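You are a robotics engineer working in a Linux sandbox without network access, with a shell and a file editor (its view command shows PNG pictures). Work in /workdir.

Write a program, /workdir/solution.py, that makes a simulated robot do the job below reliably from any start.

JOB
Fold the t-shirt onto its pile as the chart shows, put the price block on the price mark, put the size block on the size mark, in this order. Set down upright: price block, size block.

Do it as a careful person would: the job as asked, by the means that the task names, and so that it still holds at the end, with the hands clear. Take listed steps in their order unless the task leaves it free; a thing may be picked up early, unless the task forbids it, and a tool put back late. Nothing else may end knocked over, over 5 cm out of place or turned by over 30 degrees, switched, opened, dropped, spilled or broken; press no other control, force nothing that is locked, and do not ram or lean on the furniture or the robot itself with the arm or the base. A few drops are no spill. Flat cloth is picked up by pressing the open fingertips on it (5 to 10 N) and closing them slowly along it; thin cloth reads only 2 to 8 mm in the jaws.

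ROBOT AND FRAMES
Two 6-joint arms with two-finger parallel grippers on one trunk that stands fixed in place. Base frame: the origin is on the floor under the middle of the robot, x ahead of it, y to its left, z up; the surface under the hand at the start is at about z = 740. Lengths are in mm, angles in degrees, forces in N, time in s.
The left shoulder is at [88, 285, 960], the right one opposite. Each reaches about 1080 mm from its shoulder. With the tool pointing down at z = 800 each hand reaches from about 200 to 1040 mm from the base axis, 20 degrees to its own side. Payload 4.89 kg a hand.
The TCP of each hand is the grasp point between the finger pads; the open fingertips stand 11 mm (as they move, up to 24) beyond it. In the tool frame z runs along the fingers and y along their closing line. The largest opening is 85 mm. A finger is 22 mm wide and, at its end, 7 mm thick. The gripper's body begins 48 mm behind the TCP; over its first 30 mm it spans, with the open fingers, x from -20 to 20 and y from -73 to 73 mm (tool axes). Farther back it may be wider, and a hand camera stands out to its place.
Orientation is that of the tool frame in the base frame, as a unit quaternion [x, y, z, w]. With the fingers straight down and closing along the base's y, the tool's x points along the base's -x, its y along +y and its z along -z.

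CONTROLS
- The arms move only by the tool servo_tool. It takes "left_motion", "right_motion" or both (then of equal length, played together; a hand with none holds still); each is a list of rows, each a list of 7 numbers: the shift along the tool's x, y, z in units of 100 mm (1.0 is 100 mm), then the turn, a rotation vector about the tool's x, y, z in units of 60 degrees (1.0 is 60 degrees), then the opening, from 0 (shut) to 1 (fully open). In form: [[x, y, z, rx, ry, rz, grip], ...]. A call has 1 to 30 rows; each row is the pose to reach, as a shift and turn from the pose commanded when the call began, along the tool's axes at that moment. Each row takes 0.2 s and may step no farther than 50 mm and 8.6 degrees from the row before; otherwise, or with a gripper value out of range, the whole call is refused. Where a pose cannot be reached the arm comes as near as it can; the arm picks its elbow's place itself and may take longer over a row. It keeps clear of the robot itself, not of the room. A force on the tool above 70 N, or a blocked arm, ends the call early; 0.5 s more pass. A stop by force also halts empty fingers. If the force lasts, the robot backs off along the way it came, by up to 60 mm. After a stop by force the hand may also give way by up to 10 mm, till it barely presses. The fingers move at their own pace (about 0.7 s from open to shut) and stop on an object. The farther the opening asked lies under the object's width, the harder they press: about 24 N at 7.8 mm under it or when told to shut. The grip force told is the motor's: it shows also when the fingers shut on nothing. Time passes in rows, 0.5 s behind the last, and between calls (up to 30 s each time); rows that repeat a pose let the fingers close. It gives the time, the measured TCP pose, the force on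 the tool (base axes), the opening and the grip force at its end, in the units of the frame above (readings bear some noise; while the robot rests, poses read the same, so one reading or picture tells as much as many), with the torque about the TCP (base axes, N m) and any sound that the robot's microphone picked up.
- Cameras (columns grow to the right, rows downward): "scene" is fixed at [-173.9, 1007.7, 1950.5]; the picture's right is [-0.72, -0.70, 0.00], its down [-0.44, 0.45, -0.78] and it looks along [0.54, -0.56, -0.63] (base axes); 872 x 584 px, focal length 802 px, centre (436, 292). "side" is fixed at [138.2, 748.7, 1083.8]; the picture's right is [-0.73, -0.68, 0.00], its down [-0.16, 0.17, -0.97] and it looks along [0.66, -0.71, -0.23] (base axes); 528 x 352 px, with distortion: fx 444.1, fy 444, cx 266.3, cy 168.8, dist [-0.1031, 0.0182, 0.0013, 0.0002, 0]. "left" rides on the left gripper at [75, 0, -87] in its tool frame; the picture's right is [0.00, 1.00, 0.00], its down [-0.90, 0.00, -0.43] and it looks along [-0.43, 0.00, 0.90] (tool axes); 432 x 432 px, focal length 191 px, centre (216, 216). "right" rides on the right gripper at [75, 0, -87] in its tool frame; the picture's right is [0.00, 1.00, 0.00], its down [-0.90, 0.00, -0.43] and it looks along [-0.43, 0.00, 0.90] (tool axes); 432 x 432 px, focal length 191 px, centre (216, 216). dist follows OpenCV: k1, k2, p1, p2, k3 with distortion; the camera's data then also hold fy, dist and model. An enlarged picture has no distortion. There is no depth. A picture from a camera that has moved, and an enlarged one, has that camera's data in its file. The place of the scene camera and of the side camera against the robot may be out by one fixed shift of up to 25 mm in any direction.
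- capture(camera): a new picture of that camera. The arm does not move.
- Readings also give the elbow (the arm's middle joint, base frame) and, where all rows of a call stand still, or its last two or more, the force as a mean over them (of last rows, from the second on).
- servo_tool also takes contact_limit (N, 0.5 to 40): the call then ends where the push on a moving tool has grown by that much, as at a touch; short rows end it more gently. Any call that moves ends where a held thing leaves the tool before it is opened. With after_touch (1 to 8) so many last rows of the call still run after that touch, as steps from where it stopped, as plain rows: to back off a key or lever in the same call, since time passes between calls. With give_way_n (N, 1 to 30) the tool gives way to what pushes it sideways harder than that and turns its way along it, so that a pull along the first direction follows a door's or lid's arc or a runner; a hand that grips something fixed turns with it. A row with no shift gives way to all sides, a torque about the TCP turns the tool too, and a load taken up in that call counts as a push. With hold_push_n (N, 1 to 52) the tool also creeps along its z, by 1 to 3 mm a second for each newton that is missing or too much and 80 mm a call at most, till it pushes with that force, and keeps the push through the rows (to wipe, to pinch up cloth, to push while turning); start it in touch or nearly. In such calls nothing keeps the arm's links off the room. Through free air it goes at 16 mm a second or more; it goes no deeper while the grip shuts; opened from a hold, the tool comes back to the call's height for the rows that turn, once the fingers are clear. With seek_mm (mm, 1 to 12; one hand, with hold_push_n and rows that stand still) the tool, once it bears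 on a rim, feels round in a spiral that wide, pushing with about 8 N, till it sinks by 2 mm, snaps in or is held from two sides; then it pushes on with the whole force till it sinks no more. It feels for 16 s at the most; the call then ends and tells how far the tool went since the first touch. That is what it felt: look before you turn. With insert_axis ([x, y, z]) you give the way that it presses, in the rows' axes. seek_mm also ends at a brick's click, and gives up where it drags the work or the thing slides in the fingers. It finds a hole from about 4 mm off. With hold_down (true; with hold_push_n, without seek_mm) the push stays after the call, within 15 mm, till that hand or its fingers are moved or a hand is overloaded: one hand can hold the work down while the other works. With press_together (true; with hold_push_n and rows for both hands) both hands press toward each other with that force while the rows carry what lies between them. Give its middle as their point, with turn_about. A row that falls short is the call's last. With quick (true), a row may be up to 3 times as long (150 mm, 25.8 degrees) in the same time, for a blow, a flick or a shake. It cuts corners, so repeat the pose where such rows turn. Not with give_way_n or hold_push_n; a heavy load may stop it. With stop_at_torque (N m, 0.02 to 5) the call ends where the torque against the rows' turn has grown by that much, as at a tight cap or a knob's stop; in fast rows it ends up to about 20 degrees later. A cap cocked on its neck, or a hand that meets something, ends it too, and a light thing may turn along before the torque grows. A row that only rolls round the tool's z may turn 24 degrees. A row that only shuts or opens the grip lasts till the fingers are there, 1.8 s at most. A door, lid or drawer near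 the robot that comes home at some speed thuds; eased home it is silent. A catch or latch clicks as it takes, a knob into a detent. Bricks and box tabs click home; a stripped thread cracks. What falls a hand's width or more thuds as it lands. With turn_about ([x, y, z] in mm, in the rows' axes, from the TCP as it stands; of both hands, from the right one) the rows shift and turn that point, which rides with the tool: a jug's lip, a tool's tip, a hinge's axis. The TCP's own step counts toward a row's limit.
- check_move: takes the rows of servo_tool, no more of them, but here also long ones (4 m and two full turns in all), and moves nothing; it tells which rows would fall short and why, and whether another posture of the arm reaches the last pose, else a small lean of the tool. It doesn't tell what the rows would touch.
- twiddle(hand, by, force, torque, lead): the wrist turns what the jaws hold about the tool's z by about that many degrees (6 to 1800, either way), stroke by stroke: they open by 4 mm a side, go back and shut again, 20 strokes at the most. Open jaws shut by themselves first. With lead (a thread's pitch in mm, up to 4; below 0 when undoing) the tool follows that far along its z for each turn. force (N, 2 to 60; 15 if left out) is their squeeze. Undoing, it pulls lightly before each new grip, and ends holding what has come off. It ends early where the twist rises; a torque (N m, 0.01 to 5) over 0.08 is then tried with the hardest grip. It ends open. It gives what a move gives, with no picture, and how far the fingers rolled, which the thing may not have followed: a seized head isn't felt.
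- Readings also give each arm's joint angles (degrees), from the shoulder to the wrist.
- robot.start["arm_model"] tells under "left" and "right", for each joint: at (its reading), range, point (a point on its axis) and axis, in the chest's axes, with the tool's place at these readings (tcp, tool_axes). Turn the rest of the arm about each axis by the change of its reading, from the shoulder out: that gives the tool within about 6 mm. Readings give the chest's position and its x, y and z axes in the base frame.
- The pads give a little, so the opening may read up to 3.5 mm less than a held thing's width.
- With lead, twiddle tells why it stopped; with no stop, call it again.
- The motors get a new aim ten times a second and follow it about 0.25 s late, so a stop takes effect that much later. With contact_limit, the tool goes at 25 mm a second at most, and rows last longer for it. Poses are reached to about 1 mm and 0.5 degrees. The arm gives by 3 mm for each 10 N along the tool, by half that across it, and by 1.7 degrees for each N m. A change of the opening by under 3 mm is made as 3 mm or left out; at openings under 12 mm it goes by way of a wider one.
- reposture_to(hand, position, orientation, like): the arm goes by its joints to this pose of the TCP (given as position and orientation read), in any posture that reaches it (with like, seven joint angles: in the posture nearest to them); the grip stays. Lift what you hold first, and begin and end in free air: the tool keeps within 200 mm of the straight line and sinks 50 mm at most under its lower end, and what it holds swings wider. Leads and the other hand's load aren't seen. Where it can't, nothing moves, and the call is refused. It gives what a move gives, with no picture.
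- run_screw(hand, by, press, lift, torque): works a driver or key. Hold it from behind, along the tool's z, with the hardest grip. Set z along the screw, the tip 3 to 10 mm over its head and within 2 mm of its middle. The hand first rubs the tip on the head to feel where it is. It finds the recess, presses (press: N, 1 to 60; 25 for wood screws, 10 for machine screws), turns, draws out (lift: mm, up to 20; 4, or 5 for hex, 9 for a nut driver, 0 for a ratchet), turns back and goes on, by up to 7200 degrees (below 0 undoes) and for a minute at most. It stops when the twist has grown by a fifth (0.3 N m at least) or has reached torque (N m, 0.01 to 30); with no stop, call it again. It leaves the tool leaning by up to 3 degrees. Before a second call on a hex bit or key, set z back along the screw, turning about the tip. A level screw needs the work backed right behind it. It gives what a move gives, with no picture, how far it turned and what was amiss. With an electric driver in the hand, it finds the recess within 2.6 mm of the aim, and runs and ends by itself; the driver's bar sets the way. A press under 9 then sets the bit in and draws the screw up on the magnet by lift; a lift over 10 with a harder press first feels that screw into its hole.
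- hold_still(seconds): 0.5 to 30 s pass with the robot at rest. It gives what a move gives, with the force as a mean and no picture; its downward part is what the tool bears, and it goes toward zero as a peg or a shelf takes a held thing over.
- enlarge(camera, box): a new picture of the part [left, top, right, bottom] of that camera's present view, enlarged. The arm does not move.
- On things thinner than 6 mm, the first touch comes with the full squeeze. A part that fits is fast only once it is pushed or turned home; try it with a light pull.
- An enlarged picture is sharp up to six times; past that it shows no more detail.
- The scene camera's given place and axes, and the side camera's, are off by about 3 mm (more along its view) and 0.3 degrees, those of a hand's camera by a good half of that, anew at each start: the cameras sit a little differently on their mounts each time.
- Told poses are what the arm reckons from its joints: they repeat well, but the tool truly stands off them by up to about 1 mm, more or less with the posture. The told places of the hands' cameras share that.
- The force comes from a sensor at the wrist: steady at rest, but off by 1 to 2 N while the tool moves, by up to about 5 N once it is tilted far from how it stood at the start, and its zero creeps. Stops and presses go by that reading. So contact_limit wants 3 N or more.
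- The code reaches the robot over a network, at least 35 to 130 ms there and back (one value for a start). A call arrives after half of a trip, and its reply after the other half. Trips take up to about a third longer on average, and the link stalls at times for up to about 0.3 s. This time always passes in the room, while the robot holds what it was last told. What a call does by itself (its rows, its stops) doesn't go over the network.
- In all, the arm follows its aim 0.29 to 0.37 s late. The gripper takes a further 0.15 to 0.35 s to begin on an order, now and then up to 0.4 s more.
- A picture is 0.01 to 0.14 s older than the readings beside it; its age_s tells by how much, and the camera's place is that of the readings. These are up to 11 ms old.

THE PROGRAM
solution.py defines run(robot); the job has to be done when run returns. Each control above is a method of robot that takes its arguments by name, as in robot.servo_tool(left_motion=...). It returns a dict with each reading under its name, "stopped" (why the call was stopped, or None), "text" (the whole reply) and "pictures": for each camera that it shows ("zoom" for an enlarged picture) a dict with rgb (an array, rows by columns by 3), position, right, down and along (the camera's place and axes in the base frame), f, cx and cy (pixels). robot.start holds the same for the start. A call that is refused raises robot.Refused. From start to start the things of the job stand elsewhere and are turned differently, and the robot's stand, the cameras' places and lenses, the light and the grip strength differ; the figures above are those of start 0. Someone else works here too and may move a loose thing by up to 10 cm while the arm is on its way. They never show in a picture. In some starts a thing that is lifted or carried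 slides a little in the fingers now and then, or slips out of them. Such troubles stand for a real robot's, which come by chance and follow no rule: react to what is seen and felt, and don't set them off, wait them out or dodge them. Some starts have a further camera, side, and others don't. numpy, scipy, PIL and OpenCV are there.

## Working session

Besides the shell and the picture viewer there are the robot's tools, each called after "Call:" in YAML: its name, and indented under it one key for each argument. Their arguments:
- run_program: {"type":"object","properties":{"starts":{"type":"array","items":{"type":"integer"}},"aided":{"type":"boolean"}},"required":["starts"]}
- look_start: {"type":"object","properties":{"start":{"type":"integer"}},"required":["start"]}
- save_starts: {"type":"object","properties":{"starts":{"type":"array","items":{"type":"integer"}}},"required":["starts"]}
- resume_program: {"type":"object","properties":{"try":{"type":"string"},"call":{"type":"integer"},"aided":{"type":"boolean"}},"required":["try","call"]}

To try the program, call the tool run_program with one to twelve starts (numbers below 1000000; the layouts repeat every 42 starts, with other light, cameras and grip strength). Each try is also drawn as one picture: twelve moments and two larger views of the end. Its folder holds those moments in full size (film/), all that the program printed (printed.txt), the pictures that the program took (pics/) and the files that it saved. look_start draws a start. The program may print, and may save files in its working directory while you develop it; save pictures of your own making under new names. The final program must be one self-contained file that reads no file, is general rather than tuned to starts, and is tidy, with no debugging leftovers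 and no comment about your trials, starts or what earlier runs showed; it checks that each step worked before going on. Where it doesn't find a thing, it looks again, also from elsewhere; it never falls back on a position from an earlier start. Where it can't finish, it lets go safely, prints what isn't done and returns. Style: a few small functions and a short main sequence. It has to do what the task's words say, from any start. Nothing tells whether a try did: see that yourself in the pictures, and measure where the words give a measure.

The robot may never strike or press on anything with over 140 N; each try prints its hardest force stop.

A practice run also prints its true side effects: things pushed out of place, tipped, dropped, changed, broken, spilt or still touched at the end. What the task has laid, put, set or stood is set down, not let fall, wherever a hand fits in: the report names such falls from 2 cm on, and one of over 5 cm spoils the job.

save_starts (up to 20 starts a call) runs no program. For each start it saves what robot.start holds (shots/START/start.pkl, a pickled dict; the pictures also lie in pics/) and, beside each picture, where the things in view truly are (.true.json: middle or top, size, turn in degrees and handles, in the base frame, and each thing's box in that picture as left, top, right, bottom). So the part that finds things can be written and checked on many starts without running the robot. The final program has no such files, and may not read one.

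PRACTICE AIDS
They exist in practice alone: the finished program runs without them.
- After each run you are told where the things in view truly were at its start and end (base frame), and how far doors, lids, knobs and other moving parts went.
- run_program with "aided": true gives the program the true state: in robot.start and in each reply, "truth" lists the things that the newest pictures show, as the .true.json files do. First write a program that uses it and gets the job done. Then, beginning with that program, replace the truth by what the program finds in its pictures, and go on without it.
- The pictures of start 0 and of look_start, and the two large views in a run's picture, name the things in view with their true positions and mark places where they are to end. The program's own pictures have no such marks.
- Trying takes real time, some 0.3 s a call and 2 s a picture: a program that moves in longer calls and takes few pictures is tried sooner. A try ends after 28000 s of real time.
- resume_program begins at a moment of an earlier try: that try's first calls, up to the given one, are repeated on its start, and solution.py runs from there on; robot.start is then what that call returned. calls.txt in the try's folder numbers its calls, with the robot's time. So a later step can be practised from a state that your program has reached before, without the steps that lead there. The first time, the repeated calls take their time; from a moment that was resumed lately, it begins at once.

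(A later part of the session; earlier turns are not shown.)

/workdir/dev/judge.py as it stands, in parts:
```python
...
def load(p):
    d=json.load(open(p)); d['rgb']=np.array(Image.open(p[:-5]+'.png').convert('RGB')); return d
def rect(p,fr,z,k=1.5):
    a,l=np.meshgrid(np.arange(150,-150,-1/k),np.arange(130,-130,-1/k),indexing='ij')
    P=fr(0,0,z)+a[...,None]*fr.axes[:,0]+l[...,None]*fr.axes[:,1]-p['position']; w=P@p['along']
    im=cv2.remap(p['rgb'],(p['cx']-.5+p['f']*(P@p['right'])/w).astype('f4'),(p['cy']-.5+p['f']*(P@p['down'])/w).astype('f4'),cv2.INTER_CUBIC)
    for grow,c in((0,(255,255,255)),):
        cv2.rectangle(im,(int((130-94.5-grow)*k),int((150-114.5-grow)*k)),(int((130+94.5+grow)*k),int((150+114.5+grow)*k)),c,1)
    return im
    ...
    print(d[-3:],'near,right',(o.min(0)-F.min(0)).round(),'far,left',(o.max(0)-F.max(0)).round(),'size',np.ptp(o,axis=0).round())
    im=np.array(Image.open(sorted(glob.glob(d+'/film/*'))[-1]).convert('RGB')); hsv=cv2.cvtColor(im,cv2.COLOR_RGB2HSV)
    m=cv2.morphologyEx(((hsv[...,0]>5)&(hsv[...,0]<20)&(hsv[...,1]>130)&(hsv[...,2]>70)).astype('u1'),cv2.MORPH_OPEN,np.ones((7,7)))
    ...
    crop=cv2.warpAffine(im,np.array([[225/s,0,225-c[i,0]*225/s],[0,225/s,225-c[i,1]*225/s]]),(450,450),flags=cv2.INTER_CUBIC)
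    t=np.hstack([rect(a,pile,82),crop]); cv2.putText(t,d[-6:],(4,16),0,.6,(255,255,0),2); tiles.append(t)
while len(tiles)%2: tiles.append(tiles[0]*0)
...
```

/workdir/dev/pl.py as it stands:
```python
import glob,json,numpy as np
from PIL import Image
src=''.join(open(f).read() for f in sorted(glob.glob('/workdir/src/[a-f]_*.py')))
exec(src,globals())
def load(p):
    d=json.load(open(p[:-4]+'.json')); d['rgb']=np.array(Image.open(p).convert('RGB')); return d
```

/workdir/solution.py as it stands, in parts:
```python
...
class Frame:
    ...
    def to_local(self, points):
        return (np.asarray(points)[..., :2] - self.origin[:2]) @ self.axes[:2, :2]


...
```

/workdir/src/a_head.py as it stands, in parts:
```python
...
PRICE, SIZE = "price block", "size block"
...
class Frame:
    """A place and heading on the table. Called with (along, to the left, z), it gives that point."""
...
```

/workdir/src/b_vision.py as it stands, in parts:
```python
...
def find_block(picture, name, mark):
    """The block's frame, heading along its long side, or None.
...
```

Call:
run_program:
  starts: [32,33,34,35,36,37,38,39,40,41]

```text
start 32: the program ran to its end; ended at 236 s after 118 calls; force stops 0; side effects: none; picture: runs/057_start32/film.png
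truly, at the start (base frame, mm): orange t-shirt middle [900.0, -254.0, 742.0], its own corners (two of the hem, then the upper outer ends) [[659.0, -406.0, 742.0], [679.0, -74.0, 742.0], [1030.0, -9.0, 743.0], [1000.0, -512.0, 743.0]], the middle of its top edge [1102.0, -266.0, 742.0], 100% lying open; price block middle [702.0, 408.0, 757.0], turned 9.0 degrees; price mark top [697.0, 240.0, 740.0], turned -90.0 degrees; size block middle [815.0, 394.0, 757.0], turned -6.0 degrees; size mark top [697.0, 145.0, 740.0], turned -90.0 degrees; folded orange t-shirt middle [815.0, 173.0, 792.0], turned -73.0 degrees; folded orange t-shirt middle [826.0, 175.0, 771.0], turned -72.0 degrees
truly, at the end (base frame, mm): orange t-shirt middle [808.0, 166.0, 814.0], its own corners (two of the hem, then the upper outer ends) [[902.0, 238.0, 818.0], [913.0, 179.0, 813.0], [803.0, 215.0, 816.0], [848.0, 122.0, 812.0]], the middle of its top edge [904.0, 211.0, 810.0], 27% lying open; price block middle [697.0, 244.0, 757.0], turned 18.0 degrees; price mark top [697.0, 240.0, 740.0], turned -90.0 degrees; size block middle [691.0, 145.0, 757.0], turned 108.0 degrees; size mark top [697.0, 145.0, 740.0], turned -90.0 degrees; folded orange t-shirt middle [818.0, 171.0, 792.0], turned -71.0 degrees; folded orange t-shirt middle [829.0, 172.0, 771.0], turned -70.0 degrees; folded orange t-shirt middle [822.0, 177.0, 750.0], turned -73.0 degrees

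start 33: the program ran to its end; ended at 255 s after 125 calls; force stops 0; side effects: none; picture: runs/057_start33/film.png
truly, at the start (base frame, mm): orange t-shirt middle [826.0, -244.0, 742.0], its own corners (two of the hem, then the upper outer ends) [[591.0, -406.0, 742.0], [598.0, -73.0, 742.0], [947.0, 5.0, 743.0], [935.0, -499.0, 743.0]], the middle of its top edge [1029.0, -249.0, 742.0], 100% lying open; price block middle [634.0, 338.0, 757.0], turned -85.0 degrees; price mark top [647.0, 240.0, 740.0], turned -90.0 degrees; size block middle [697.0, 378.0, 757.0], turned -146.0 degrees; size mark top [647.0, 145.0, 740.0], turned -90.0 degrees; folded orange t-shirt middle [860.0, 175.0, 792.0], turned -72.0 degrees; folded orange t-shirt middle [871.0, 176.0, 771.0], turned -71.0 degrees; folded orange t-shirt middle [864.0, 182.0, 750.0], turned -73.0 degrees
truly, at the end (base frame, mm): orange t-shirt middle [851.0, 173.0, 813.0], its own corners (two of the hem, then the upper outer ends) [[944.0, 232.0, 817.0], [968.0, 183.0, 813.0], [843.0, 213.0, 817.0], [894.0, 130.0, 811.0]], the middle of its top edge [945.0, 210.0, 808.0], 28% lying open; price block middle [647.0, 243.0, 757.0], turned -90.0 degrees; price mark top [647.0, 240.0, 740.0], turned -90.0 degrees; size block middle [647.0, 146.0, 757.0], turned -90.0 degrees; size mark top [647.0, 145.0, 740.0], turned -90.0 degrees; folded orange t-shirt middle [860.0, 175.0, 792.0], turned -72.0 degrees; folded orange t-shirt middle [871.0, 176.0, 771.0], turned -71.0 degrees; folded orange t-shirt middle [864.0, 182.0, 750.0], turned -73.0 degrees; basket tray middle [545.0, -945.0, 978.0], turned 179.0 degrees

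start 34: the program ran to its end; ended at 250 s after 127 calls; force stops 0; side effects: none; picture: runs/057_start34/film.png
truly, at the start (base frame, mm): orange t-shirt middle [899.0, -336.0, 742.0], its own corners (two of the hem, then the upper outer ends) [[658.0, -489.0, 742.0], [678.0, -156.0, 742.0], [1029.0, -91.0, 743.0], [998.0, -595.0, 742.0]], the middle of its top edge [1102.0, -348.0, 742.0], 100% lying open; price block middle [730.0, 294.0, 757.0], turned -175.0 degrees; price mark top [697.0, 140.0, 740.0], turned -90.0 degrees; size block middle [895.0, 277.0, 757.0], turned 137.0 degrees; size mark top [697.0, 45.0, 740.0], turned -90.0 degrees
truly, at the end (base frame, mm): orange t-shirt middle [877.0, 106.0, 813.0], its own corners (two of the hem, then the upper outer ends) [[995.0, 121.0, 813.0], [983.0, 46.0, 818.0], [894.0, 146.0, 815.0], [887.0, 61.0, 813.0]], the middle of its top edge [976.0, 83.0, 808.0], 29% lying open; price block middle [698.0, 140.0, 757.0], turned -90.0 degrees; price mark top [697.0, 140.0, 740.0], turned -90.0 degrees; size block middle [698.0, 46.0, 757.0], turned 90.0 degrees; size mark top [697.0, 45.0, 740.0], turned -90.0 degrees; folded orange t-shirt middle [892.0, 100.0, 792.0], turned -103.0 degrees; folded orange t-shirt middle [901.0, 89.0, 771.0], turned -102.0 degrees; folded orange t-shirt middle [895.0, 98.0, 750.0], turned -104.0 degrees

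start 35: the program ran to its end; ended at 228 s after 117 calls; force stops 0; side effects: none; picture: runs/057_start35/film.png
truly, at the start (base frame, mm): orange t-shirt middle [838.0, -287.0, 742.0], its own corners (two of the hem, then the upper outer ends) [[606.0, -454.0, 742.0], [607.0, -121.0, 742.0], [953.0, -35.0, 743.0], [953.0, -540.0, 743.0]], the middle of its top edge [1041.0, -287.0, 742.0], 100% lying open; price block middle [645.0, 264.0, 757.0], turned 79.0 degrees; price mark top [647.0, 190.0, 740.0], turned -90.0 degrees; size block middle [729.0, 354.0, 757.0], turned -52.0 degrees; size mark top [647.0, 95.0, 740.0], turned -90.0 degrees; folded orange t-shirt middle [853.0, 143.0, 792.0], turned -109.0 degrees; folded orange t-shirt middle [861.0, 137.0, 771.0], turned -108.0 degrees; folded orange t-shirt middle [856.0, 146.0, 750.0], turned -111.0 degrees
truly, at the end (base frame, mm): orange t-shirt middle [847.0, 147.0, 814.0], its own corners (two of the hem, then the upper outer ends) [[956.0, 135.0, 815.0], [937.0, 79.0, 818.0], [869.0, 187.0, 816.0], [846.0, 87.0, 811.0]], the middle of its top edge [948.0, 111.0, 810.0], 27% lying open; price block middle [648.0, 191.0, 757.0], turned 90.0 degrees; price mark top [647.0, 190.0, 740.0], turned -90.0 degrees; size block middle [648.0, 97.0, 757.0], turned -90.0 degrees; size mark top [647.0, 95.0, 740.0], turned -90.0 degrees; folded orange t-shirt middle [853.0, 143.0, 792.0], turned -109.0 degrees; folded orange t-shirt middle [861.0, 137.0, 771.0], turned -108.0 degrees; folded orange t-shirt middle [856.0, 146.0, 750.0], turned -111.0 degrees

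start 36: the program ran to its end; ended at 236 s after 118 calls; force stops 0; side effects: none; picture: runs/057_start36/film.png
truly, at the start (base frame, mm): orange t-shirt middle [825.0, -278.0, 742.0], its own corners (two of the hem, then the upper outer ends) [[589.0, -438.0, 742.0], [598.0, -105.0, 742.0], [946.0, -28.0, 743.0], [934.0, -533.0, 743.0]], the middle of its top edge [1028.0, -283.0, 742.0], 100% lying open; price block middle [648.0, 368.0, 757.0], turned 173.0 degrees; price mark top [647.0, 190.0, 740.0], turned -90.0 degrees; size block middle [838.0, 261.0, 757.0], turned -108.0 degrees; size mark top [647.0, 95.0, 740.0], turned -90.0 degrees; folded orange t-shirt middle [762.0, 90.0, 792.0], turned -90.0 degrees; folded orange t-shirt middle [775.0, 90.0, 771.0], turned -88.0 degrees; folded orange t-shirt middle [766.0, 93.0, 750.0], turned -91.0 degrees
truly, at the end (base frame, mm): orange t-shirt middle [757.0, 95.0, 813.0], its own corners (two of the hem, then the upper outer ends) [[876.0, 136.0, 813.0], [876.0, 58.0, 814.0], [763.0, 146.0, 816.0], [773.0, 45.0, 811.0]], the middle of its top edge [853.0, 101.0, 808.0], 29% lying open; price block middle [640.0, 202.0, 757.0], turned 90.0 degrees; price mark top [647.0, 190.0, 740.0], turned -90.0 degrees; size block middle [636.0, 99.0, 757.0], turned -90.0 degrees; size mark top [647.0, 95.0, 740.0], turned -90.0 degrees; folded orange t-shirt middle [765.0, 90.0, 792.0], turned -89.0 degrees; folded orange t-shirt middle [778.0, 90.0, 771.0], turned -87.0 degrees; folded orange t-shirt middle [770.0, 93.0, 750.0], turned -90.0 degrees

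start 37: the program ran to its end; ended at 235 s after 118 calls; force stops 0; side effects: none; picture: runs/057_start37/film.png
truly, at the start (base frame, mm): orange t-shirt middle [894.0, -289.0, 742.0], its own corners (two of the hem, then the upper outer ends) [[648.0, -434.0, 742.0], [679.0, -102.0, 742.0], [1031.0, -48.0, 743.0], [985.0, -551.0, 743.0]], the middle of its top edge [1096.0, -307.0, 742.0], 100% lying open; price block middle [905.0, 343.0, 757.0], turned -163.0 degrees; price mark top [697.0, 190.0, 740.0], turned -90.0 degrees; size block middle [804.0, 303.0, 757.0], turned 133.0 degrees; size mark top [697.0, 95.0, 740.0], turned -90.0 degrees
truly, at the end (base frame, mm): orange t-shirt middle [915.0, 136.0, 814.0], its own corners (two of the hem, then the upper outer ends) [[1034.0, 142.0, 816.0], [1011.0, 92.0, 812.0], [936.0, 181.0, 816.0], [914.0, 82.0, 811.0]], the middle of its top edge [1015.0, 114.0, 808.0], 28% lying open; price block middle [699.0, 191.0, 757.0], turned -90.0 degrees; price mark top [697.0, 190.0, 740.0], turned -90.0 degrees; size block middle [698.0, 96.0, 757.0], turned 90.0 degrees; size mark top [697.0, 95.0, 740.0], turned -90.0 degrees; folded orange t-shirt middle [921.0, 129.0, 792.0], turned -102.0 degrees; folded orange t-shirt middle [930.0, 118.0, 771.0], turned -101.0 degrees; folded orange t-shirt middle [925.0, 126.0, 750.0], turned -104.0 degrees

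start 38: the program ran to its end; ended at 225 s after 118 calls; force stops 0; side effects: none; picture: runs/057_start38/film.png
truly, at the start (base frame, mm): orange t-shirt middle [840.0, -281.0, 742.0], its own corners (two of the hem, then the upper outer ends) [[598.0, -432.0, 742.0], [619.0, -100.0, 742.0], [971.0, -36.0, 743.0], [939.0, -540.0, 743.0]], the middle of its top edge [1042.0, -294.0, 742.0], 100% lying open; price block middle [651.0, 279.0, 757.0], turned 87.0 degrees; price mark top [647.0, 190.0, 740.0], turned -90.0 degrees; size block middle [802.0, 311.0, 757.0], turned 16.0 degrees; size mark top [647.0, 95.0, 740.0], turned -90.0 degrees; folded orange t-shirt middle [853.0, 152.0, 792.0], turned -103.0 degrees; folded orange t-shirt middle [862.0, 142.0, 771.0], turned -102.0 degrees; folded orange t-shirt middle [857.0, 150.0, 750.0], turned -105.0 degrees
truly, at the end (base frame, mm): orange t-shirt middle [843.0, 157.0, 814.0], its own corners (two of the hem, then the upper outer ends) [[958.0, 167.0, 816.0], [937.0, 91.0, 812.0], [860.0, 197.0, 815.0], [846.0, 96.0, 812.0]], the middle of its top edge [948.0, 135.0, 810.0], 28% lying open; price block middle [650.0, 189.0, 757.0], turned 90.0 degrees; price mark top [647.0, 190.0, 740.0], turned -90.0 degrees; size block middle [648.0, 94.0, 757.0], turned 90.0 degrees; size mark top [647.0, 95.0, 740.0], turned -90.0 degrees; folded orange t-shirt middle [853.0, 152.0, 792.0], turned -103.0 degrees; folded orange t-shirt middle [862.0, 142.0, 771.0], turned -102.0 degrees; folded orange t-shirt middle [857.0, 150.0, 750.0], turned -105.0 degrees

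start 39: the program ran to its end; ended at 234 s after 117 calls; force stops 0; side effects: none; picture: runs/057_start39/film.png
truly, at the start (base frame, mm): orange t-shirt middle [860.0, -365.0, 742.0], its own corners (two of the hem, then the upper outer ends) [[630.0, -534.0, 742.0], [627.0, -201.0, 742.0], [972.0, -112.0, 743.0], [977.0, -616.0, 743.0]], the middle of its top edge [1063.0, -363.0, 742.0], 100% lying open; price block middle [688.0, 321.0, 757.0], turned -59.0 degrees; price mark top [647.0, 140.0, 740.0], turned -90.0 degrees; size block middle [734.0, 235.0, 757.0], turned -146.0 degrees; size mark top [647.0, 45.0, 740.0], turned -90.0 degrees; folded orange t-shirt middle [791.0, 60.0, 792.0], turned -74.0 degrees; folded orange t-shirt middle [802.0, 62.0, 771.0], turned -73.0 degrees; folded orange t-shirt middle [795.0, 68.0, 750.0], turned -76.0 degrees
truly, at the end (base frame, mm): orange t-shirt middle [782.0, 55.0, 814.0], its own corners (two of the hem, then the upper outer ends) [[874.0, 116.0, 809.0], [891.0, 48.0, 810.0], [780.0, 99.0, 815.0], [818.0, 15.0, 811.0]], the middle of its top edge [882.0, 90.0, 804.0], 28% lying open; price block middle [646.0, 141.0, 757.0], turned -90.0 degrees; price mark top [647.0, 140.0, 740.0], turned -90.0 degrees; size block middle [646.0, 46.0, 757.0], turned -90.0 degrees; size mark top [647.0, 45.0, 740.0], turned -90.0 degrees; folded orange t-shirt middle [791.0, 60.0, 792.0], turned -74.0 degrees; folded orange t-shirt middle [802.0, 62.0, 771.0], turned -73.0 degrees; folded orange t-shirt middle [795.0, 68.0, 750.0], turned -76.0 degrees

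start 40: the program ran to its end; ended at 250 s after 118 calls; force stops 0; side effects: none; picture: runs/057_start40/film.png
truly, at the start (base frame, mm): orange t-shirt middle [880.0, -224.0, 742.0], its own corners (two of the hem, then the upper outer ends) [[642.0, -380.0, 742.0], [656.0, -48.0, 742.0], [1005.0, 24.0, 743.0], [984.0, -480.0, 743.0]], the middle of its top edge [1083.0, -232.0, 742.0], 100% lying open; price block middle [786.0, 384.0, 757.0], turned -16.0 degrees; price mark top [697.0, 240.0, 740.0], turned -90.0 degrees; size block middle [955.0, 387.0, 757.0], turned -38.0 degrees; size mark top [697.0, 145.0, 740.0], turned -90.0 degrees
truly, at the end (base frame, mm): orange t-shirt middle [854.0, 170.0, 814.0], its own corners (two of the hem, then the upper outer ends) [[938.0, 236.0, 812.0], [965.0, 175.0, 818.0], [844.0, 221.0, 816.0], [901.0, 128.0, 813.0]], the middle of its top edge [956.0, 192.0, 810.0], 27% lying open; price block middle [697.0, 239.0, 757.0], turned -74.0 degrees; price mark top [697.0, 240.0, 740.0], turned -90.0 degrees; size block middle [697.0, 143.0, 757.0], turned 89.0 degrees; size mark top [697.0, 145.0, 740.0], turned -90.0 degrees; folded orange t-shirt middle [862.0, 177.0, 792.0], turned -74.0 degrees; folded orange t-shirt middle [873.0, 179.0, 771.0], turned -73.0 degrees; folded orange t-shirt middle [866.0, 185.0, 750.0], turned -76.0 degrees; basket tray middle [595.0, -945.0, 978.0], turned 179.0 degrees

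start 41: the program ran to its end; ended at 235 s after 118 calls; force stops 0; side effects: none; picture: runs/057_start41/film.png
truly, at the start (base frame, mm): orange t-shirt middle [892.0, -355.0, 742.0], its own corners (two of the hem, then the upper outer ends) [[675.0, -540.0, 742.0], [647.0, -208.0, 742.0], [985.0, -94.0, 743.0], [1027.0, -597.0, 743.0]], the middle of its top edge [1094.0, -338.0, 742.0], 100% lying open; price block middle [775.0, 312.0, 757.0], turned 157.0 degrees; price mark top [697.0, 140.0, 740.0], turned -90.0 degrees; size block middle [965.0, 282.0, 757.0], turned -74.0 degrees; size mark top [697.0, 45.0, 740.0], turned -90.0 degrees; folded orange t-shirt middle [876.0, 106.0, 792.0], turned -86.0 degrees; folded orange t-shirt middle [889.0, 109.0, 771.0], turned -85.0 degrees; folded orange t-shirt middle [883.0, 112.0, 750.0], turned -87.0 degrees
truly, at the end (base frame, mm): orange t-shirt middle [869.0, 110.0, 813.0], its own corners (two of the hem, then the upper outer ends) [[976.0, 146.0, 815.0], [985.0, 72.0, 819.0], [874.0, 164.0, 816.0], [891.0, 56.0, 811.0]], the middle of its top edge [973.0, 124.0, 809.0], 28% lying open; price block middle [699.0, 142.0, 757.0], turned 90.0 degrees; price mark top [697.0, 140.0, 740.0], turned -90.0 degrees; size block middle [701.0, 47.0, 757.0], turned -90.0 degrees; size mark top [697.0, 45.0, 740.0], turned -90.0 degrees; folded orange t-shirt middle [876.0, 106.0, 792.0], turned -86.0 degrees; folded orange t-shirt middle [889.0, 109.0, 771.0], turned -85.0 degrees; folded orange t-shirt middle [883.0, 112.0, 750.0], turned -87.0 degrees
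```

```bash
cd /workdir/dev; wc -c ../runs/057*/printed.txt | tail -11; python3 judge.py '../runs/057*'; python3 -c "
from PIL import Image
im=Image.open('t.png'); im.resize((im.width*5//6,im.height*5//6),Image.LANCZOS).save('t.png')"; for n in 32 33 34; do echo "== $n"; ls ../runs/057_start$n/pics | grep png | tr '\n' ' '; echo; done; head -3 ../runs/057_start33/calls.txt; cmp ../solution.py ../runs/057_start33/solution.py && echo same
```

```text
0 ../runs/057_start32/printed.txt
0 ../runs/057_start33/printed.txt
0 ../runs/057_start34/printed.txt
0 ../runs/057_start35/printed.txt
0 ../runs/057_start36/printed.txt
0 ../runs/057_start37/printed.txt
0 ../runs/057_start38/printed.txt
0 ../runs/057_start39/printed.txt
0 ../runs/057_start40/printed.txt
0 ../runs/057_start41/printed.txt
0 total
t32 near,right [ 2. -6.] far,left [-6.  3.] size [212. 189.]
t33 near,right [ 1. -2.] far,left [-6.  7.] size [213. 189.]
t34 near,right [-8. -3.] far,left [-12.   7.] size [216. 190.]
t35 near,right [-2. -2.] far,left [-1.  2.] size [221. 184.]
t36 near,right [ 4. -0.] far,left [ 2. 10.] size [218. 190.]
== 32
000_left.png 000_right.png 000_scene.png 000_side.png 004_left.png 006_left.png 010_right.png 019_right.png 031_right.png 041_right.png 053_right.png 054_right.png 063_right.png 071_right.png 078_right.png 080_right.png 087_right.png 091_left.png 113_left.png 115_left.png 118_left.png 128_left.png 130_left.png 133_left.png 144_left.png 147_left.png 
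== 33
000_left.png 000_right.png 000_scene.png 000_side.png 004_left.png 006_left.png 010_right.png 020_right.png 032_right.png 042_right.png 054_right.png 055_right.png 064_right.png 073_right.png 079_right.png 082_right.png 089_right.png 093_left.png 116_left.png 118_left.png 120_left.png 127_left.png 129_left.png 139_left.png 141_left.png 144_left.png 154_left.png 156_left.png 
== 34
000_left.png 000_right.png 000_scene.png 000_side.png 003_left.png 006_left.png 010_right.png 019_right.png 031_right.png 041_right.png 053_right.png 054_right.png 063_right.png 072_right.png 078_right.png 080_right.png 088_right.png 091_left.png 114_left.png 116_left.png 118_left.png 129_left.png 131_left.png 133_left.png 141_left.png 143_left.png 154_left.png 157_left.png 
1 3.0 s servo_tool
2 5.3 s servo_tool
3 5.5 s capture
sameTraceback (most recent call last):
  File "/workdir/dev/judge.py", line 21, in <module>
    _,_,st,c=cv2.connectedComponentsWithStats(m); i=1+np.argmax(st[1:,4]**2/(st[1:,2]*st[1:,3])); s=max(st[i,2:4])*.75
                                                      ~~~~~~~~~^^^^^^^^^^^^^^^^^^^^^^^^^^^^^^^^^
    return _wrapfunc(a, 'argmax', axis=axis, out=out, **kwds)
    return bound(*args, **kwds)
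ValueError: attempt to get argmax of an empty sequence
```

View /workdir/dev/t.png

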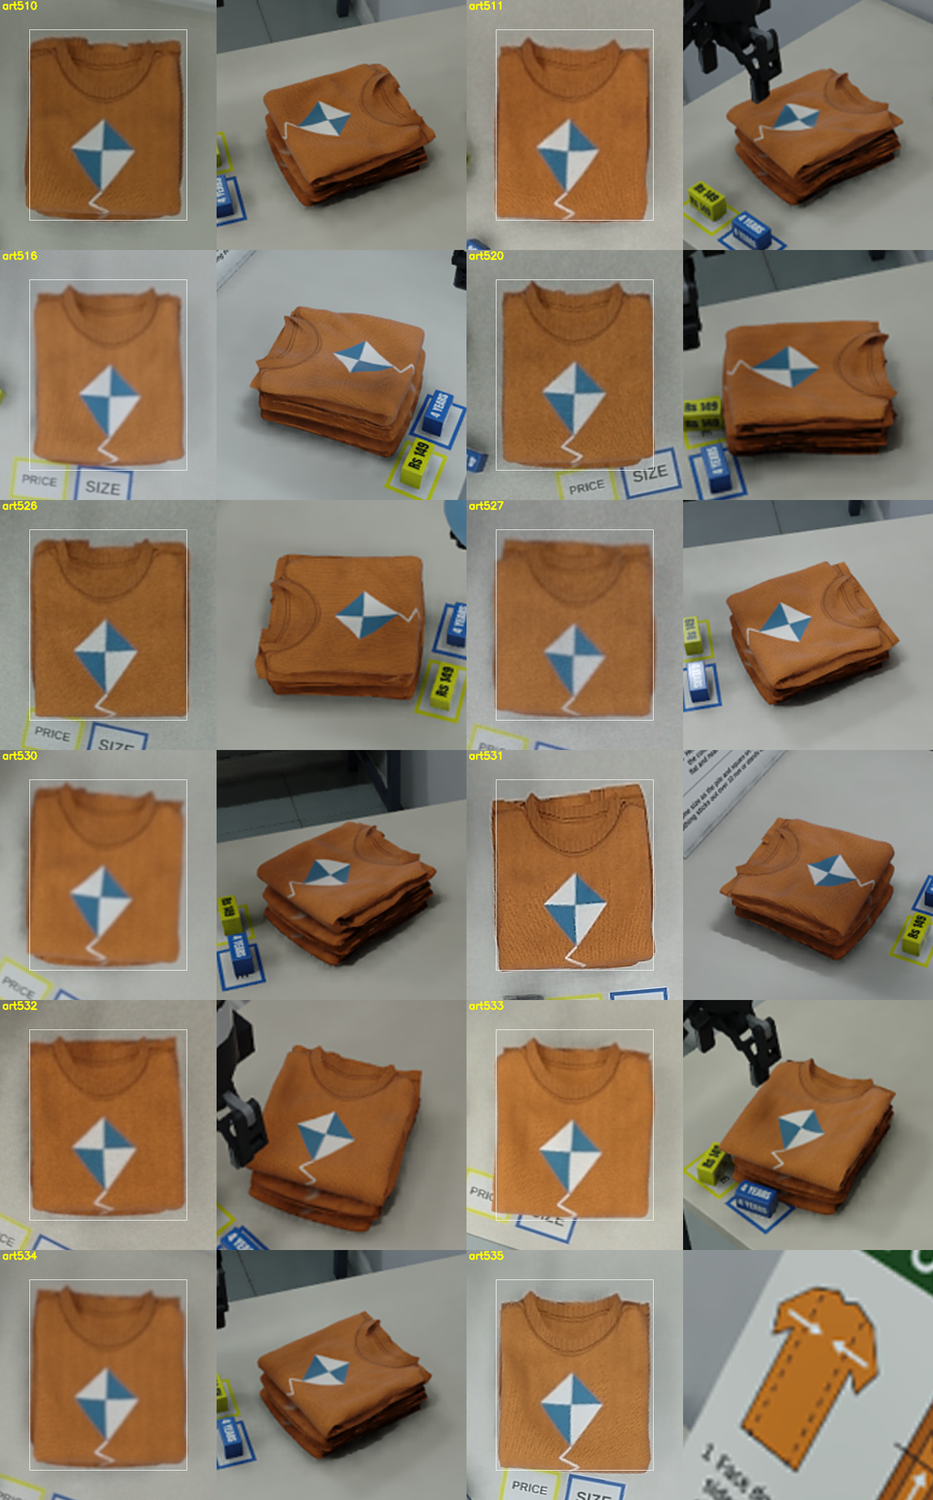

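```bash
cd /workdir/dev; ls ../runs/057_start36/film; rm t.png; python3 - <<'E'
s=open('judge.py').read()
a=s.index("    im=np.array(Image.open(sorted"); b=s.index("    t=np.hstack")
s=s[:a]+"""    q=load(L[-1]); crop=rect(q,Frame(pile(-110)),34)
"""+s[b:]
open('judge2.py','w').write(s)
E
python3 judge2.py '../runs/057*' && python3 -c "
from PIL import Image
im=Image.open('t.png'); im.resize((im.width*5//6,im.height*5//6),Image.LANCZOS).save('t.png')"
```

```text
00_0s.png
01_18s.png
02_30s.png
03_51s.png
04_69s.png
05_89s.png
06_102s.png
07_122s.png
08_147s.png
09_180s.png
10_202s.png
11_236s.png
t32 near,right [ 2. -6.] far,left [-6.  3.] size [212. 189.]
t33 near,right [ 1. -2.] far,left [-6.  7.] size [213. 189.]
t34 near,right [-8. -3.] far,left [-12.   7.] size [216. 190.]
t35 near,right [-2. -2.] far,left [-1.  2.] size [221. 184.]
t36 near,right [ 4. -0.] far,left [ 2. 10.] size [218. 190.]
t37 near,right [-13.   4.] far,left [-4.  9.] size [230. 185.]
t38 near,right [-2. -2.] far,left [-3.  6.] size [220. 188.]
t39 near,right [ 3. -5.] far,left [-0.  2.] size [217. 188.]
t40 near,right [ 2. -8.] far,left [-8.  4.] size [210. 191.]
t41 near,right [-5.  3.] far,left [-3.  9.] size [223. 186.]
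```

View /workdir/dev/t.png

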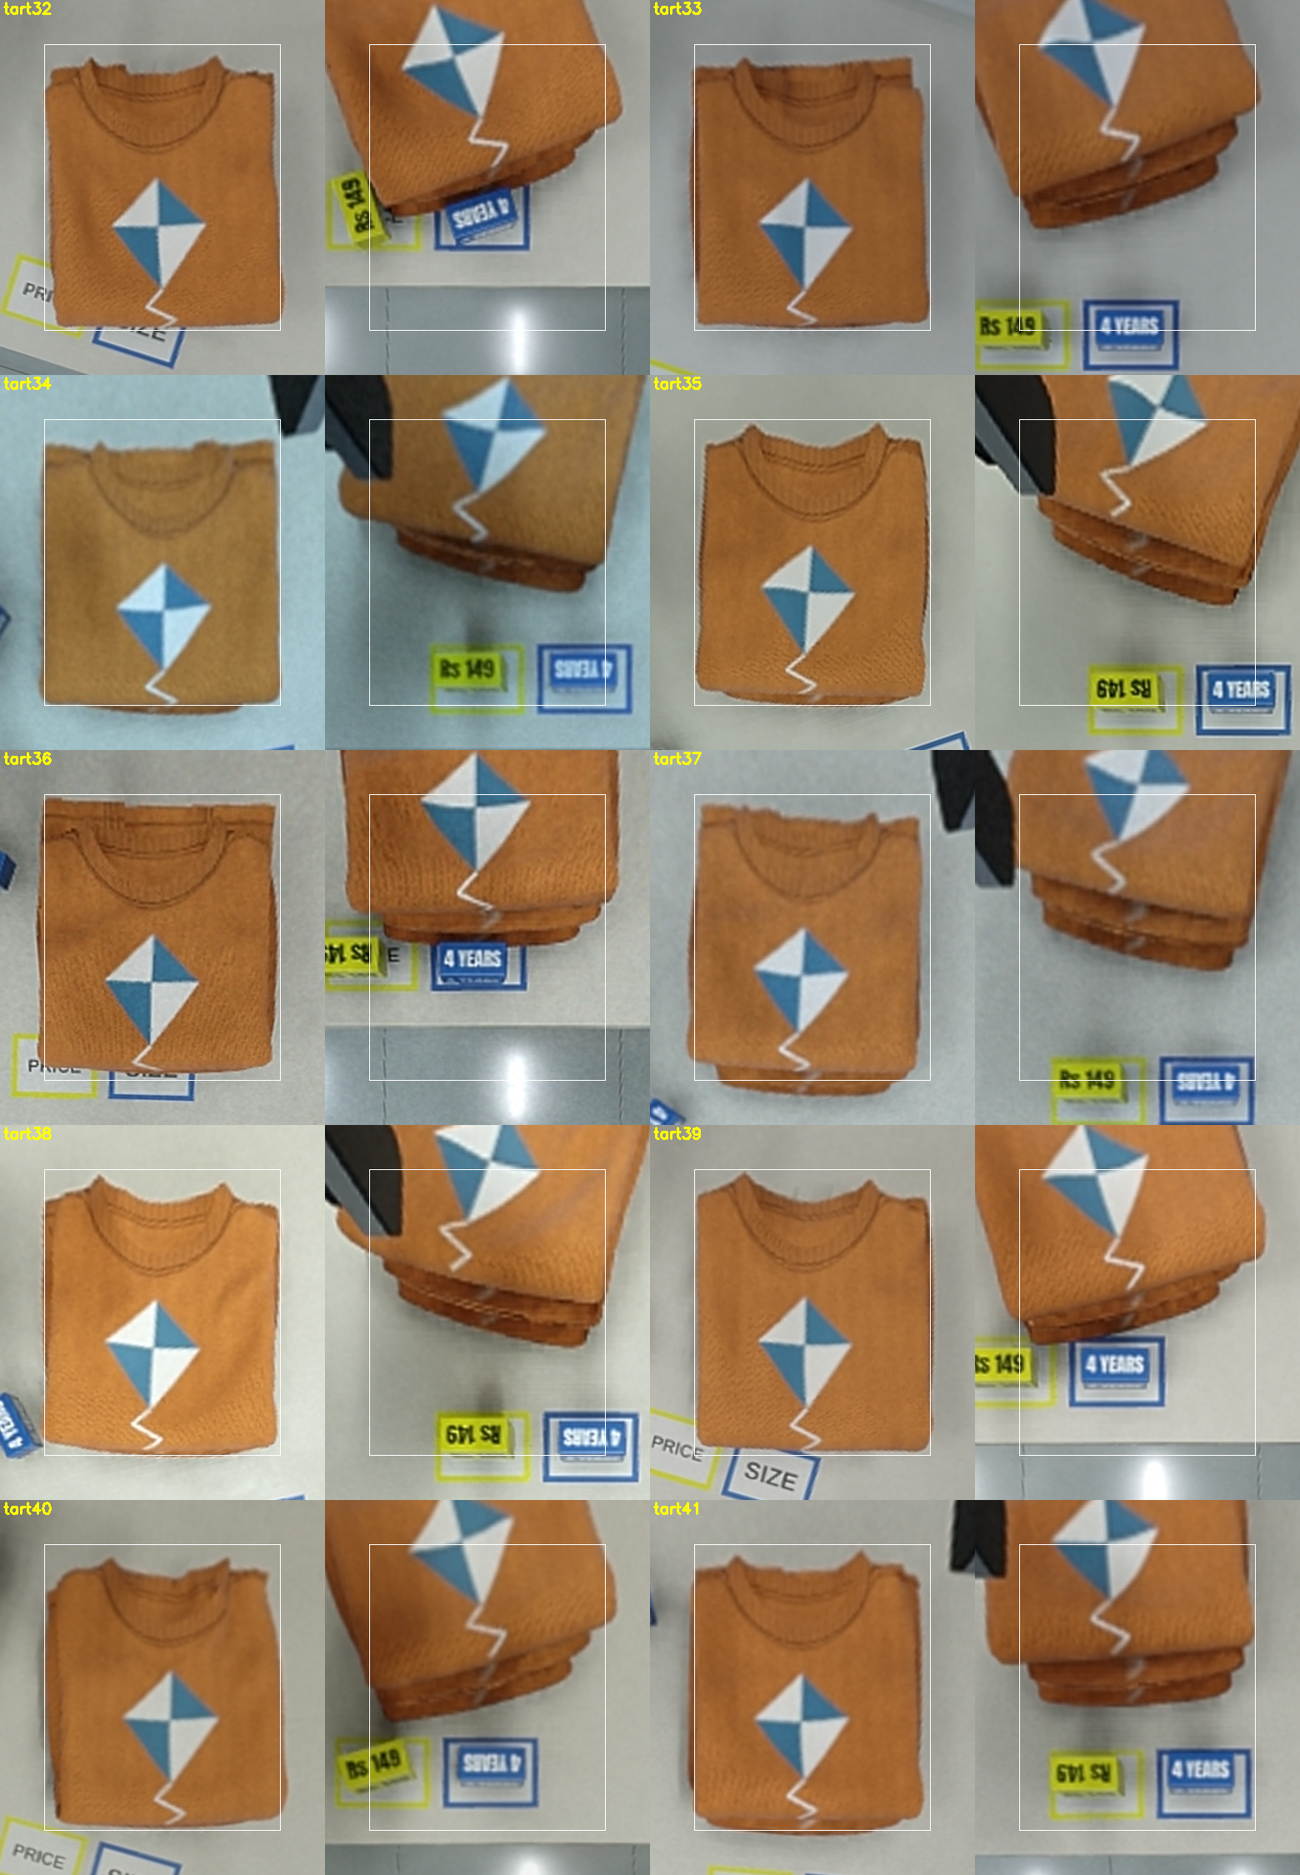

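```bash
cd /workdir/dev; cp ../solution.py final_v2.py; cat > dd.py <<'E'
import re,glob,sys
from an1 import *
rows=[]
for pat in sys.argv[1:]:
  for d in sorted(glob.glob(pat)):
    L=open(d+'/log.txt').read().split('\n'); last=None; P=[]; band=None; col=None
    for l in L:
        if l.startswith('   truth'):
            m=re.match(r'   truth ([\d.]+) (\[\[.*\]\]) (\[.*\])',l); last=(float(m[1]),np.array(eval(m[2])),np.array(eval(m[3])))
        m=re.search(r'find_band \(F\(([-\d]+),([-\d]+),([-\d.]+)\) ([\d.]+) ([\d.]+)',l)
        if m:
            f=Frame([float(m[1]),float(m[2])],float(m[3])); h=f.to_local(last[1][:2])[:,0]; n=f.to_local(last[2])[0]
            if float(m[4])<300: P.append((float(m[4]),*(h-n),n))
            else: band=(float(m[4]),n,h.mean())
        m=re.search(r'pile fold end F\(([-\d]+),([-\d]+),([-\d.]+)\)',l)
        if m and P:
            f=Frame([float(m[1]),float(m[2])],float(m[3])); h=f.to_local(last[1][:2])[:,0]; n=f.to_local(last[2])[0]
            rows.append([int(d.split('start')[1]),*band,*P[0],*P[-1],*(h-n),n]); break
r=np.array(rows); np.set_printoptions(precision=0,suppress=True,linewidth=170)
print('start | band L,neck,hem | folded L,dl,dr,neck | at edge L,dl,dr,neck | laid dl,dr,neck')
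if len(r)<30: print(r)
else: print(r[np.argsort(r[:,12]+r[:,13])][[0,1,2,3,4,-8,-7,-6,-5,-4,-3,-2,-1]])
np.set_printoptions(precision=1); print(len(r)); print(r.mean(0)); print(r.std(0))
D=np.column_stack([r[:,5:7].mean(1),r[:,9:11].mean(1),r[:,12:14].mean(1)]); print('d mean',D.mean(0),'sd',D.std(0)); np.set_printoptions(precision=2); print(np.corrcoef(D.T))
E
python3 dd.py '../runs/049*' '../runs/050*' '../runs/052*' '../runs/054*' '../runs/055*'
```

```text
start | band L,neck,hem | folded L,dl,dr,neck | at edge L,dl,dr,neck | laid dl,dr,neck
[[361. 438. 428.   5. 246. -28. -29. 234. 224. -16. -17. 212.  -5. -11. 213.]
 [384. 435. 425.   6. 238. -30. -27. 225. 220. -17. -13. 209. -12.  -2. 212.]
 [353. 438. 428.   5. 235. -24. -27. 226. 222. -15. -15. 207.  -7.  -5. 208.]
 [482. 437. 425.   6. 236. -27. -23. 223. 220. -13. -10. 204.  -4.  -7. 204.]
 [378. 436. 423.   4. 234. -24. -18. 221. 220. -13.  -7. 209.  -8.  -0. 224.]
 [261. 438. 424.   5. 232. -11.  -7. 215. 217.  -7.  -3. 204.  10.  18. 197.]
 [403. 436. 423.   4. 231. -10.  -7. 216. 215.  -5.  -2. 202.  11.  18. 204.]
 [355. 433. 424.   3. 226. -11. -13. 215. 211.  -0.   0. 194.  13.  17. 194.]
 [420. 434. 422.   2. 228.  -9. -10. 213. 214.  -1.   4. 199.  17.  13. 196.]
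 [382. 435. 423.   1. 227. -10.  -6. 212. 211.   1.   3. 201.  15.  18. 201.]
 [480. 438. 423.   0. 226.  -8. -11. 211. 213.  -5.  -3. 199.  21.  13. 196.]
 [295. 430. 418.   1. 228.  -2. -11. 212. 207.   9.   3. 195.  20.  16. 201.]
 [429. 433. 421.   2. 225.  -4.  -6. 212. 212.   1.   3. 203.  23.  15. 202.]]
60
[388.4 435.6 424.2   4.4 230.4 -14.1 -15.7 217.7 216.   -5.2  -5.6 203.3   5.6   5.9 206. ]
[61.7  2.4  2.3  3.   4.3  6.9  6.1  4.9  4.1  5.6  5.9  4.5  8.   7.1  7. ]
d mean [-14.9  -5.4   5.7] sd [6.  5.3 6.5]
[[1.   0.84 0.86]
 [0.84 1.   0.79]
 [0.86 0.79 1.  ]]
```

```bash
cd /workdir/dev; grep -v '^   truth' ../runs/054_start429/log.txt | sed -n '/fold_hem/,/turn_to_edge/p' | cut -c1-200 | head -32; cat > dreg.py <<'E'
import re,glob,sys
from an1 import *
rows=[]
for pat in sys.argv[1:]:
  for d in sorted(glob.glob(pat)):
    L=open(d+'/log.txt').read().split('\n'); last=None; band=col=None; W=[]; Z=None; colt=None
    for l in L:
        if l.startswith('   truth'):
            m=re.match(r'   truth ([\d.]+) (\[\[.*\]\]) (\[.*\])',l); last=(float(m[1]),np.array(eval(m[2])),np.array(eval(m[3])))
        m=re.search(r'find_collar F\(([-\d]+),([-\d]+),([-\d.]+)\)',l)
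        if m: col=Frame([float(m[1]),float(m[2])],float(m[3])); colt=last
        if 'turn_hem_over' in l and ('pinch' in l or 'carry' in l):
            W.append([float(x) for x in re.findall(r' w([\d.]+)',l)])
        m=re.search(r'find_band \(F\(([-\d]+),([-\d]+),([-\d.]+)\) ([\d.]+) ([\d.]+)',l)
        if m:
            f=Frame([float(m[1]),float(m[2])],float(m[3])); h=f.to_local(last[1][:2])[:,0]; n=f.to_local(last[2])[0]
            if float(m[4])>300: band=(float(m[4]),float(m[5]),n,h.mean()); bf=f
            elif col:
                hc=col.to_local(last[1][:2])[:,0].mean(); nc=col.to_local(last[2])[0]
                rows.append([(h-n).mean(),hc,nc,col.to_local(colt[2])[0],*band,bf.to_local(col.origin)[0],bf.origin[0],bf.origin[1],np.mean(W[-1]),float(m[4]),last[0]-740]); break
r=np.array(rows); N='d hem_vs_col neck_vs_col neck_at_look L W bneck bhem col x y w Lf top'.split()
for i,n in enumerate(N): print(f'{n:13s} {r[:,i].mean():7.1f} {r[:,i].std():5.1f}  r(d) {np.corrcoef(r[:,0],r[:,i])[0,1]:5.2f}  r(hem) {np.corrcoef(r[:,1],r[:,i])[0,1]:5.2f} r(neck) {np.corrcoef(r[:,2],r[:,i])[0,1]:5.2f}')
print(len(r))
E
python3 dreg.py '../runs/050*' '../runs/052*' '../runs/054*' '../runs/055*'
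```

```text
[46] slide<fold_hem t=93 | l [ 638 -111  770] e[ 1.1 -0.4  0.1] F[ 2.5 -2.1  7.8] w0.0 f28.4 | r [ 650 -471  767] e[ 1.8 -0.   0. ] F[ 2.6 -0.5  8.6] w0.0 f26.1 
[47] slide<fold_hem t=94 | l [ 638 -110  825] e[ 0.6 -0.2 -4.2] F[ 0.  -1.6  0. ] w0.0 f27.6 | r [ 648 -470  823] e[-0.1  0.8 -4.5] F[ 0.3  0.  -0.3] w0.0 f26.9 
[48] make_way<look t=96 | l [ 560  170 1000] e[ 0.2  0.5 -0.5] F[ 0.2  0.  -0.3] w85.2 f0.1 
[49] make_way<look t=99 | r [ 683 -290 1071] e[ 0.4 -0.5  1.1] F[ 0.3  0.  -0.6] w85.2 f0.0 
[50] capture right
  > find_band (F(702,-73,-90.7) 433.0 180.9)
[51] enlarge right
[52] approach<pinch t=101 | l [628 -77 770] e[0.6 0.4 1.2] F[ 1.4 -0.1 -0.8] w38.4 f0.0 | r [772 -79 769] e[-0.3  0.5  1.9] F[ 0.3 -0.1  0.2] w38.4 f0.1 
[53] press<pinch t=103 | l [632 -78 767] e[ 4.3 -0.8 -1.7] F[-1.6  0.6  9.4] w38.8 f0.7 | r [773 -79 765] e[ 0.9 -0.1 -3.5] F[-0.8 -0.6  7.5] w38.4 f1.1 
[54] pinch<turn_hem_over t=105 | l [632 -96 769] e[0.4 0.9 2.3] F[1.6 2.7 9.1] w3.6 f34.9 | r [772 -98 768] e[-0.2  0.1  2.7] F[1.  1.9 7.3] w3.2 f34.9 
[55] pinch<turn_hem_over t=106 | l [631 -97 772] e[-0.9 -0.6 -5.9] F[ 1.2 -0.5  0.5] w3.6 f34.8 | r [772 -98 773] e[-0.9 -0.4 -3.8] F[0.1 0.1 0. ] w3.2 f35.3 
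[56] carry<turn_hem_over t=108 | l [628 -83 996] e[1.3 0.8 0. ] F[ 0.4 -0.1 -1.7] w3.6 f35.0 | r [773 -86 994] e[ 1.1 -0.4 -0.8] F[-0.2 -0.2 -0.6] w3.2 f34.8 
[57] carry<turn_hem_over t=110 | l [ 626 -136  926] e[ 0.  -0.4  0.1] F[ 1.7  0.9 -0.3] w3.6 f34.9 | r [ 773 -138  925] e[ 1.4 -0.5 -0. ] F[-0.2  0.3 -0.3] w3.2 f35.2 
[58] capture right
  > find_collar F(704,-366,-90.0)
[59] carry<turn_hem_over t=113 | l [ 629 -291  792] e[-0.8 -0.6  0.5] F[ 1.5 -1.1 -0.2] w3.6 f34.9 | r [ 775 -290  791] e[0.1 0.  0.1] F[ 0.6 -0.4  0.1] w3.2 f35.2 
[60] release<turn_hem_over t=115 | l [ 628 -320  855] e[-1.2 -0.1 -0. ] F[ 1.5  0.  -0.9] w24.5 f0.1 | r [ 775 -320  854] e[-0.1 -0.1  0.3] F[ 0.5 -0.5 -0.5] w24.0 f0.0 
[61] make_way<look t=118 | l [ 560  170 1000] e[-0.4 -0.3  0.1] F[-0.3  0.1 -0.5] w85.2 f0.0 
[62] make_way<look t=120 | r [ 683 -290 1070] e[-0.1  0.2  0.2] F[ 0.3  0.  -0.6] w85.2 f0.1 
[63] capture right
  > find_band (F(707,-138,-90.5) 225.2 186.1)
[64] make_way<look t=121 | r [ 696 -249 1070] e[-0.1  1.1 -0.5] F[-0.1  0.  -0.4] w85.2 f0.1 
[65] capture right
  > find_band (F(705,-142,-90.7) 219.2 183.3)
[66] enlarge right
[67] approach<slide t=124 | r [ 704 -242  764] e[-0.1  0.   0.7] F[0.  0.1 1.7] w85.2 f0.1 
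[68] press<slide t=126 | r [ 704 -242  761] e[-0.2 -0.4 -2. ] F[0.6 0.3 6.7] w85.7 f0.8 
[69] slide<turn_to_edge t=130 | r [ 658 -150  760] e[ 1.3  0.6 -0.5] F[2.3 0.1 7. ] w85.7 f0.2 
d               -14.7   5.7  r(d)  1.00  r(hem)  0.89 r(neck) -0.69
hem_vs_col      -27.7   4.2  r(d)  0.89  r(hem)  1.00 r(neck) -0.29
neck_vs_col     -13.0   2.8  r(d) -0.69  r(hem) -0.29 r(neck)  1.00
neck_at_look    -12.9   2.8  r(d) -0.66  r(hem) -0.26 r(neck)  0.99
L               435.4   2.4  r(d)  0.05  r(hem) -0.15 r(neck) -0.34
W               178.2   2.8  r(d) -0.06  r(hem) -0.12 r(neck) -0.08
bneck           423.9   1.8  r(d) -0.39  r(hem) -0.32 r(neck)  0.35
bhem              4.1   2.3  r(d) -0.39  r(hem) -0.44 r(neck)  0.14
col             286.5  21.1  r(d) -0.20  r(hem) -0.20 r(neck)  0.11
x               707.9  20.8  r(d)  0.16  r(hem)  0.04 r(neck) -0.31
y               -80.0  20.1  r(d) -0.20  r(hem) -0.17 r(neck)  0.14
w                 3.4   0.4  r(d)  0.37  r(hem)  0.41 r(neck) -0.14
Lf              230.2   3.5  r(d) -0.83  r(hem) -0.84 r(neck)  0.41
top              40.5   3.3  r(d) -0.19  r(hem) -0.16 r(neck)  0.20
36
```

```bash
cd /workdir/dev; sed -n '86,108p' ../runs/057_start33/calls.txt | tr '\n' ';'; echo; sed -n '98,120p' ../runs/057_start34/calls.txt | tr '\n' ';'; echo; python3 - <<'E'
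from pl import *
S=[(33,118,PRICE),(33,120,PRICE),(33,127,PRICE),(33,129,PRICE),(34,131,SIZE),(34,133,SIZE),(34,141,SIZE),(34,143,SIZE)]
M={33:{PRICE:(647,240),SIZE:(647,145)},34:{PRICE:(697,140),SIZE:(697,45)}}
im=Image.new('RGB',(432*4,432*2))
for i,(n,k,name) in enumerate(S):
    p=load(f'../runs/057_start{n}/pics/{k}_left.png'); b=find_block(p,name,Frame(M[n][name]))
    print(n,k,name,None if b is None else (b.origin[:2].round(),round(b.yaw)),np.round(p['position']))
    im.paste(Image.fromarray(p['rgb']),(432*(i%4),432*(i//4)))
im.save('t.png')
E
```

```text
86 192.6 s servo_tool;87 193.9 s servo_tool;88 195.9 s servo_tool;89 196.1 s capture;90 197.7 s servo_tool;91 197.8 s capture;92 200.4 s servo_tool;93 200.5 s capture;94 202.0 s servo_tool;95 204.1 s servo_tool;96 208.3 s servo_tool;97 209.9 s servo_tool;98 211.5 s servo_tool;99 211.6 s capture;100 214.1 s servo_tool;101 214.4 s capture;102 215.9 s servo_tool;103 218.1 s servo_tool;104 220.3 s servo_tool;105 222.6 s servo_tool;106 224.4 s servo_tool;107 226.2 s servo_tool;108 227.6 s servo_tool;
98 199.4 s servo_tool;99 201.1 s servo_tool;100 202.4 s servo_tool;101 205.3 s servo_tool;102 205.4 s capture;103 207.0 s servo_tool;104 207.1 s capture;105 209.6 s servo_tool;106 209.7 s capture;107 211.0 s servo_tool;108 213.1 s servo_tool;109 214.8 s servo_tool;110 219.1 s servo_tool;111 220.6 s servo_tool;112 222.5 s servo_tool;113 222.6 s capture;114 225.1 s servo_tool;115 225.1 s capture;116 226.5 s servo_tool;117 228.6 s servo_tool;118 230.1 s servo_tool;119 237.2 s servo_tool;120 241.0 s servo_tool;
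33 118 price block (array([632., 340.]), 96) [ 702.  343. 1126.]
33 120 price block (array([634., 340.]), 95) [540. 331. 936.]
33 127 price block (array([629., 289.]), 96) [ 546.  339. 1126.]
33 129 price block (array([627., 289.]), 94) [537. 280. 937.]
34 131 size block (array([898., 278.]), 139) [ 754.  240. 1128.]
34 133 size block (array([896., 277.]), 137) [829. 339. 940.]
34 141 size block (array([979., 256.]), 141) [ 764.  286. 1127.]
34 143 size block (array([980., 256.]), 140) [896. 324. 923.]
```

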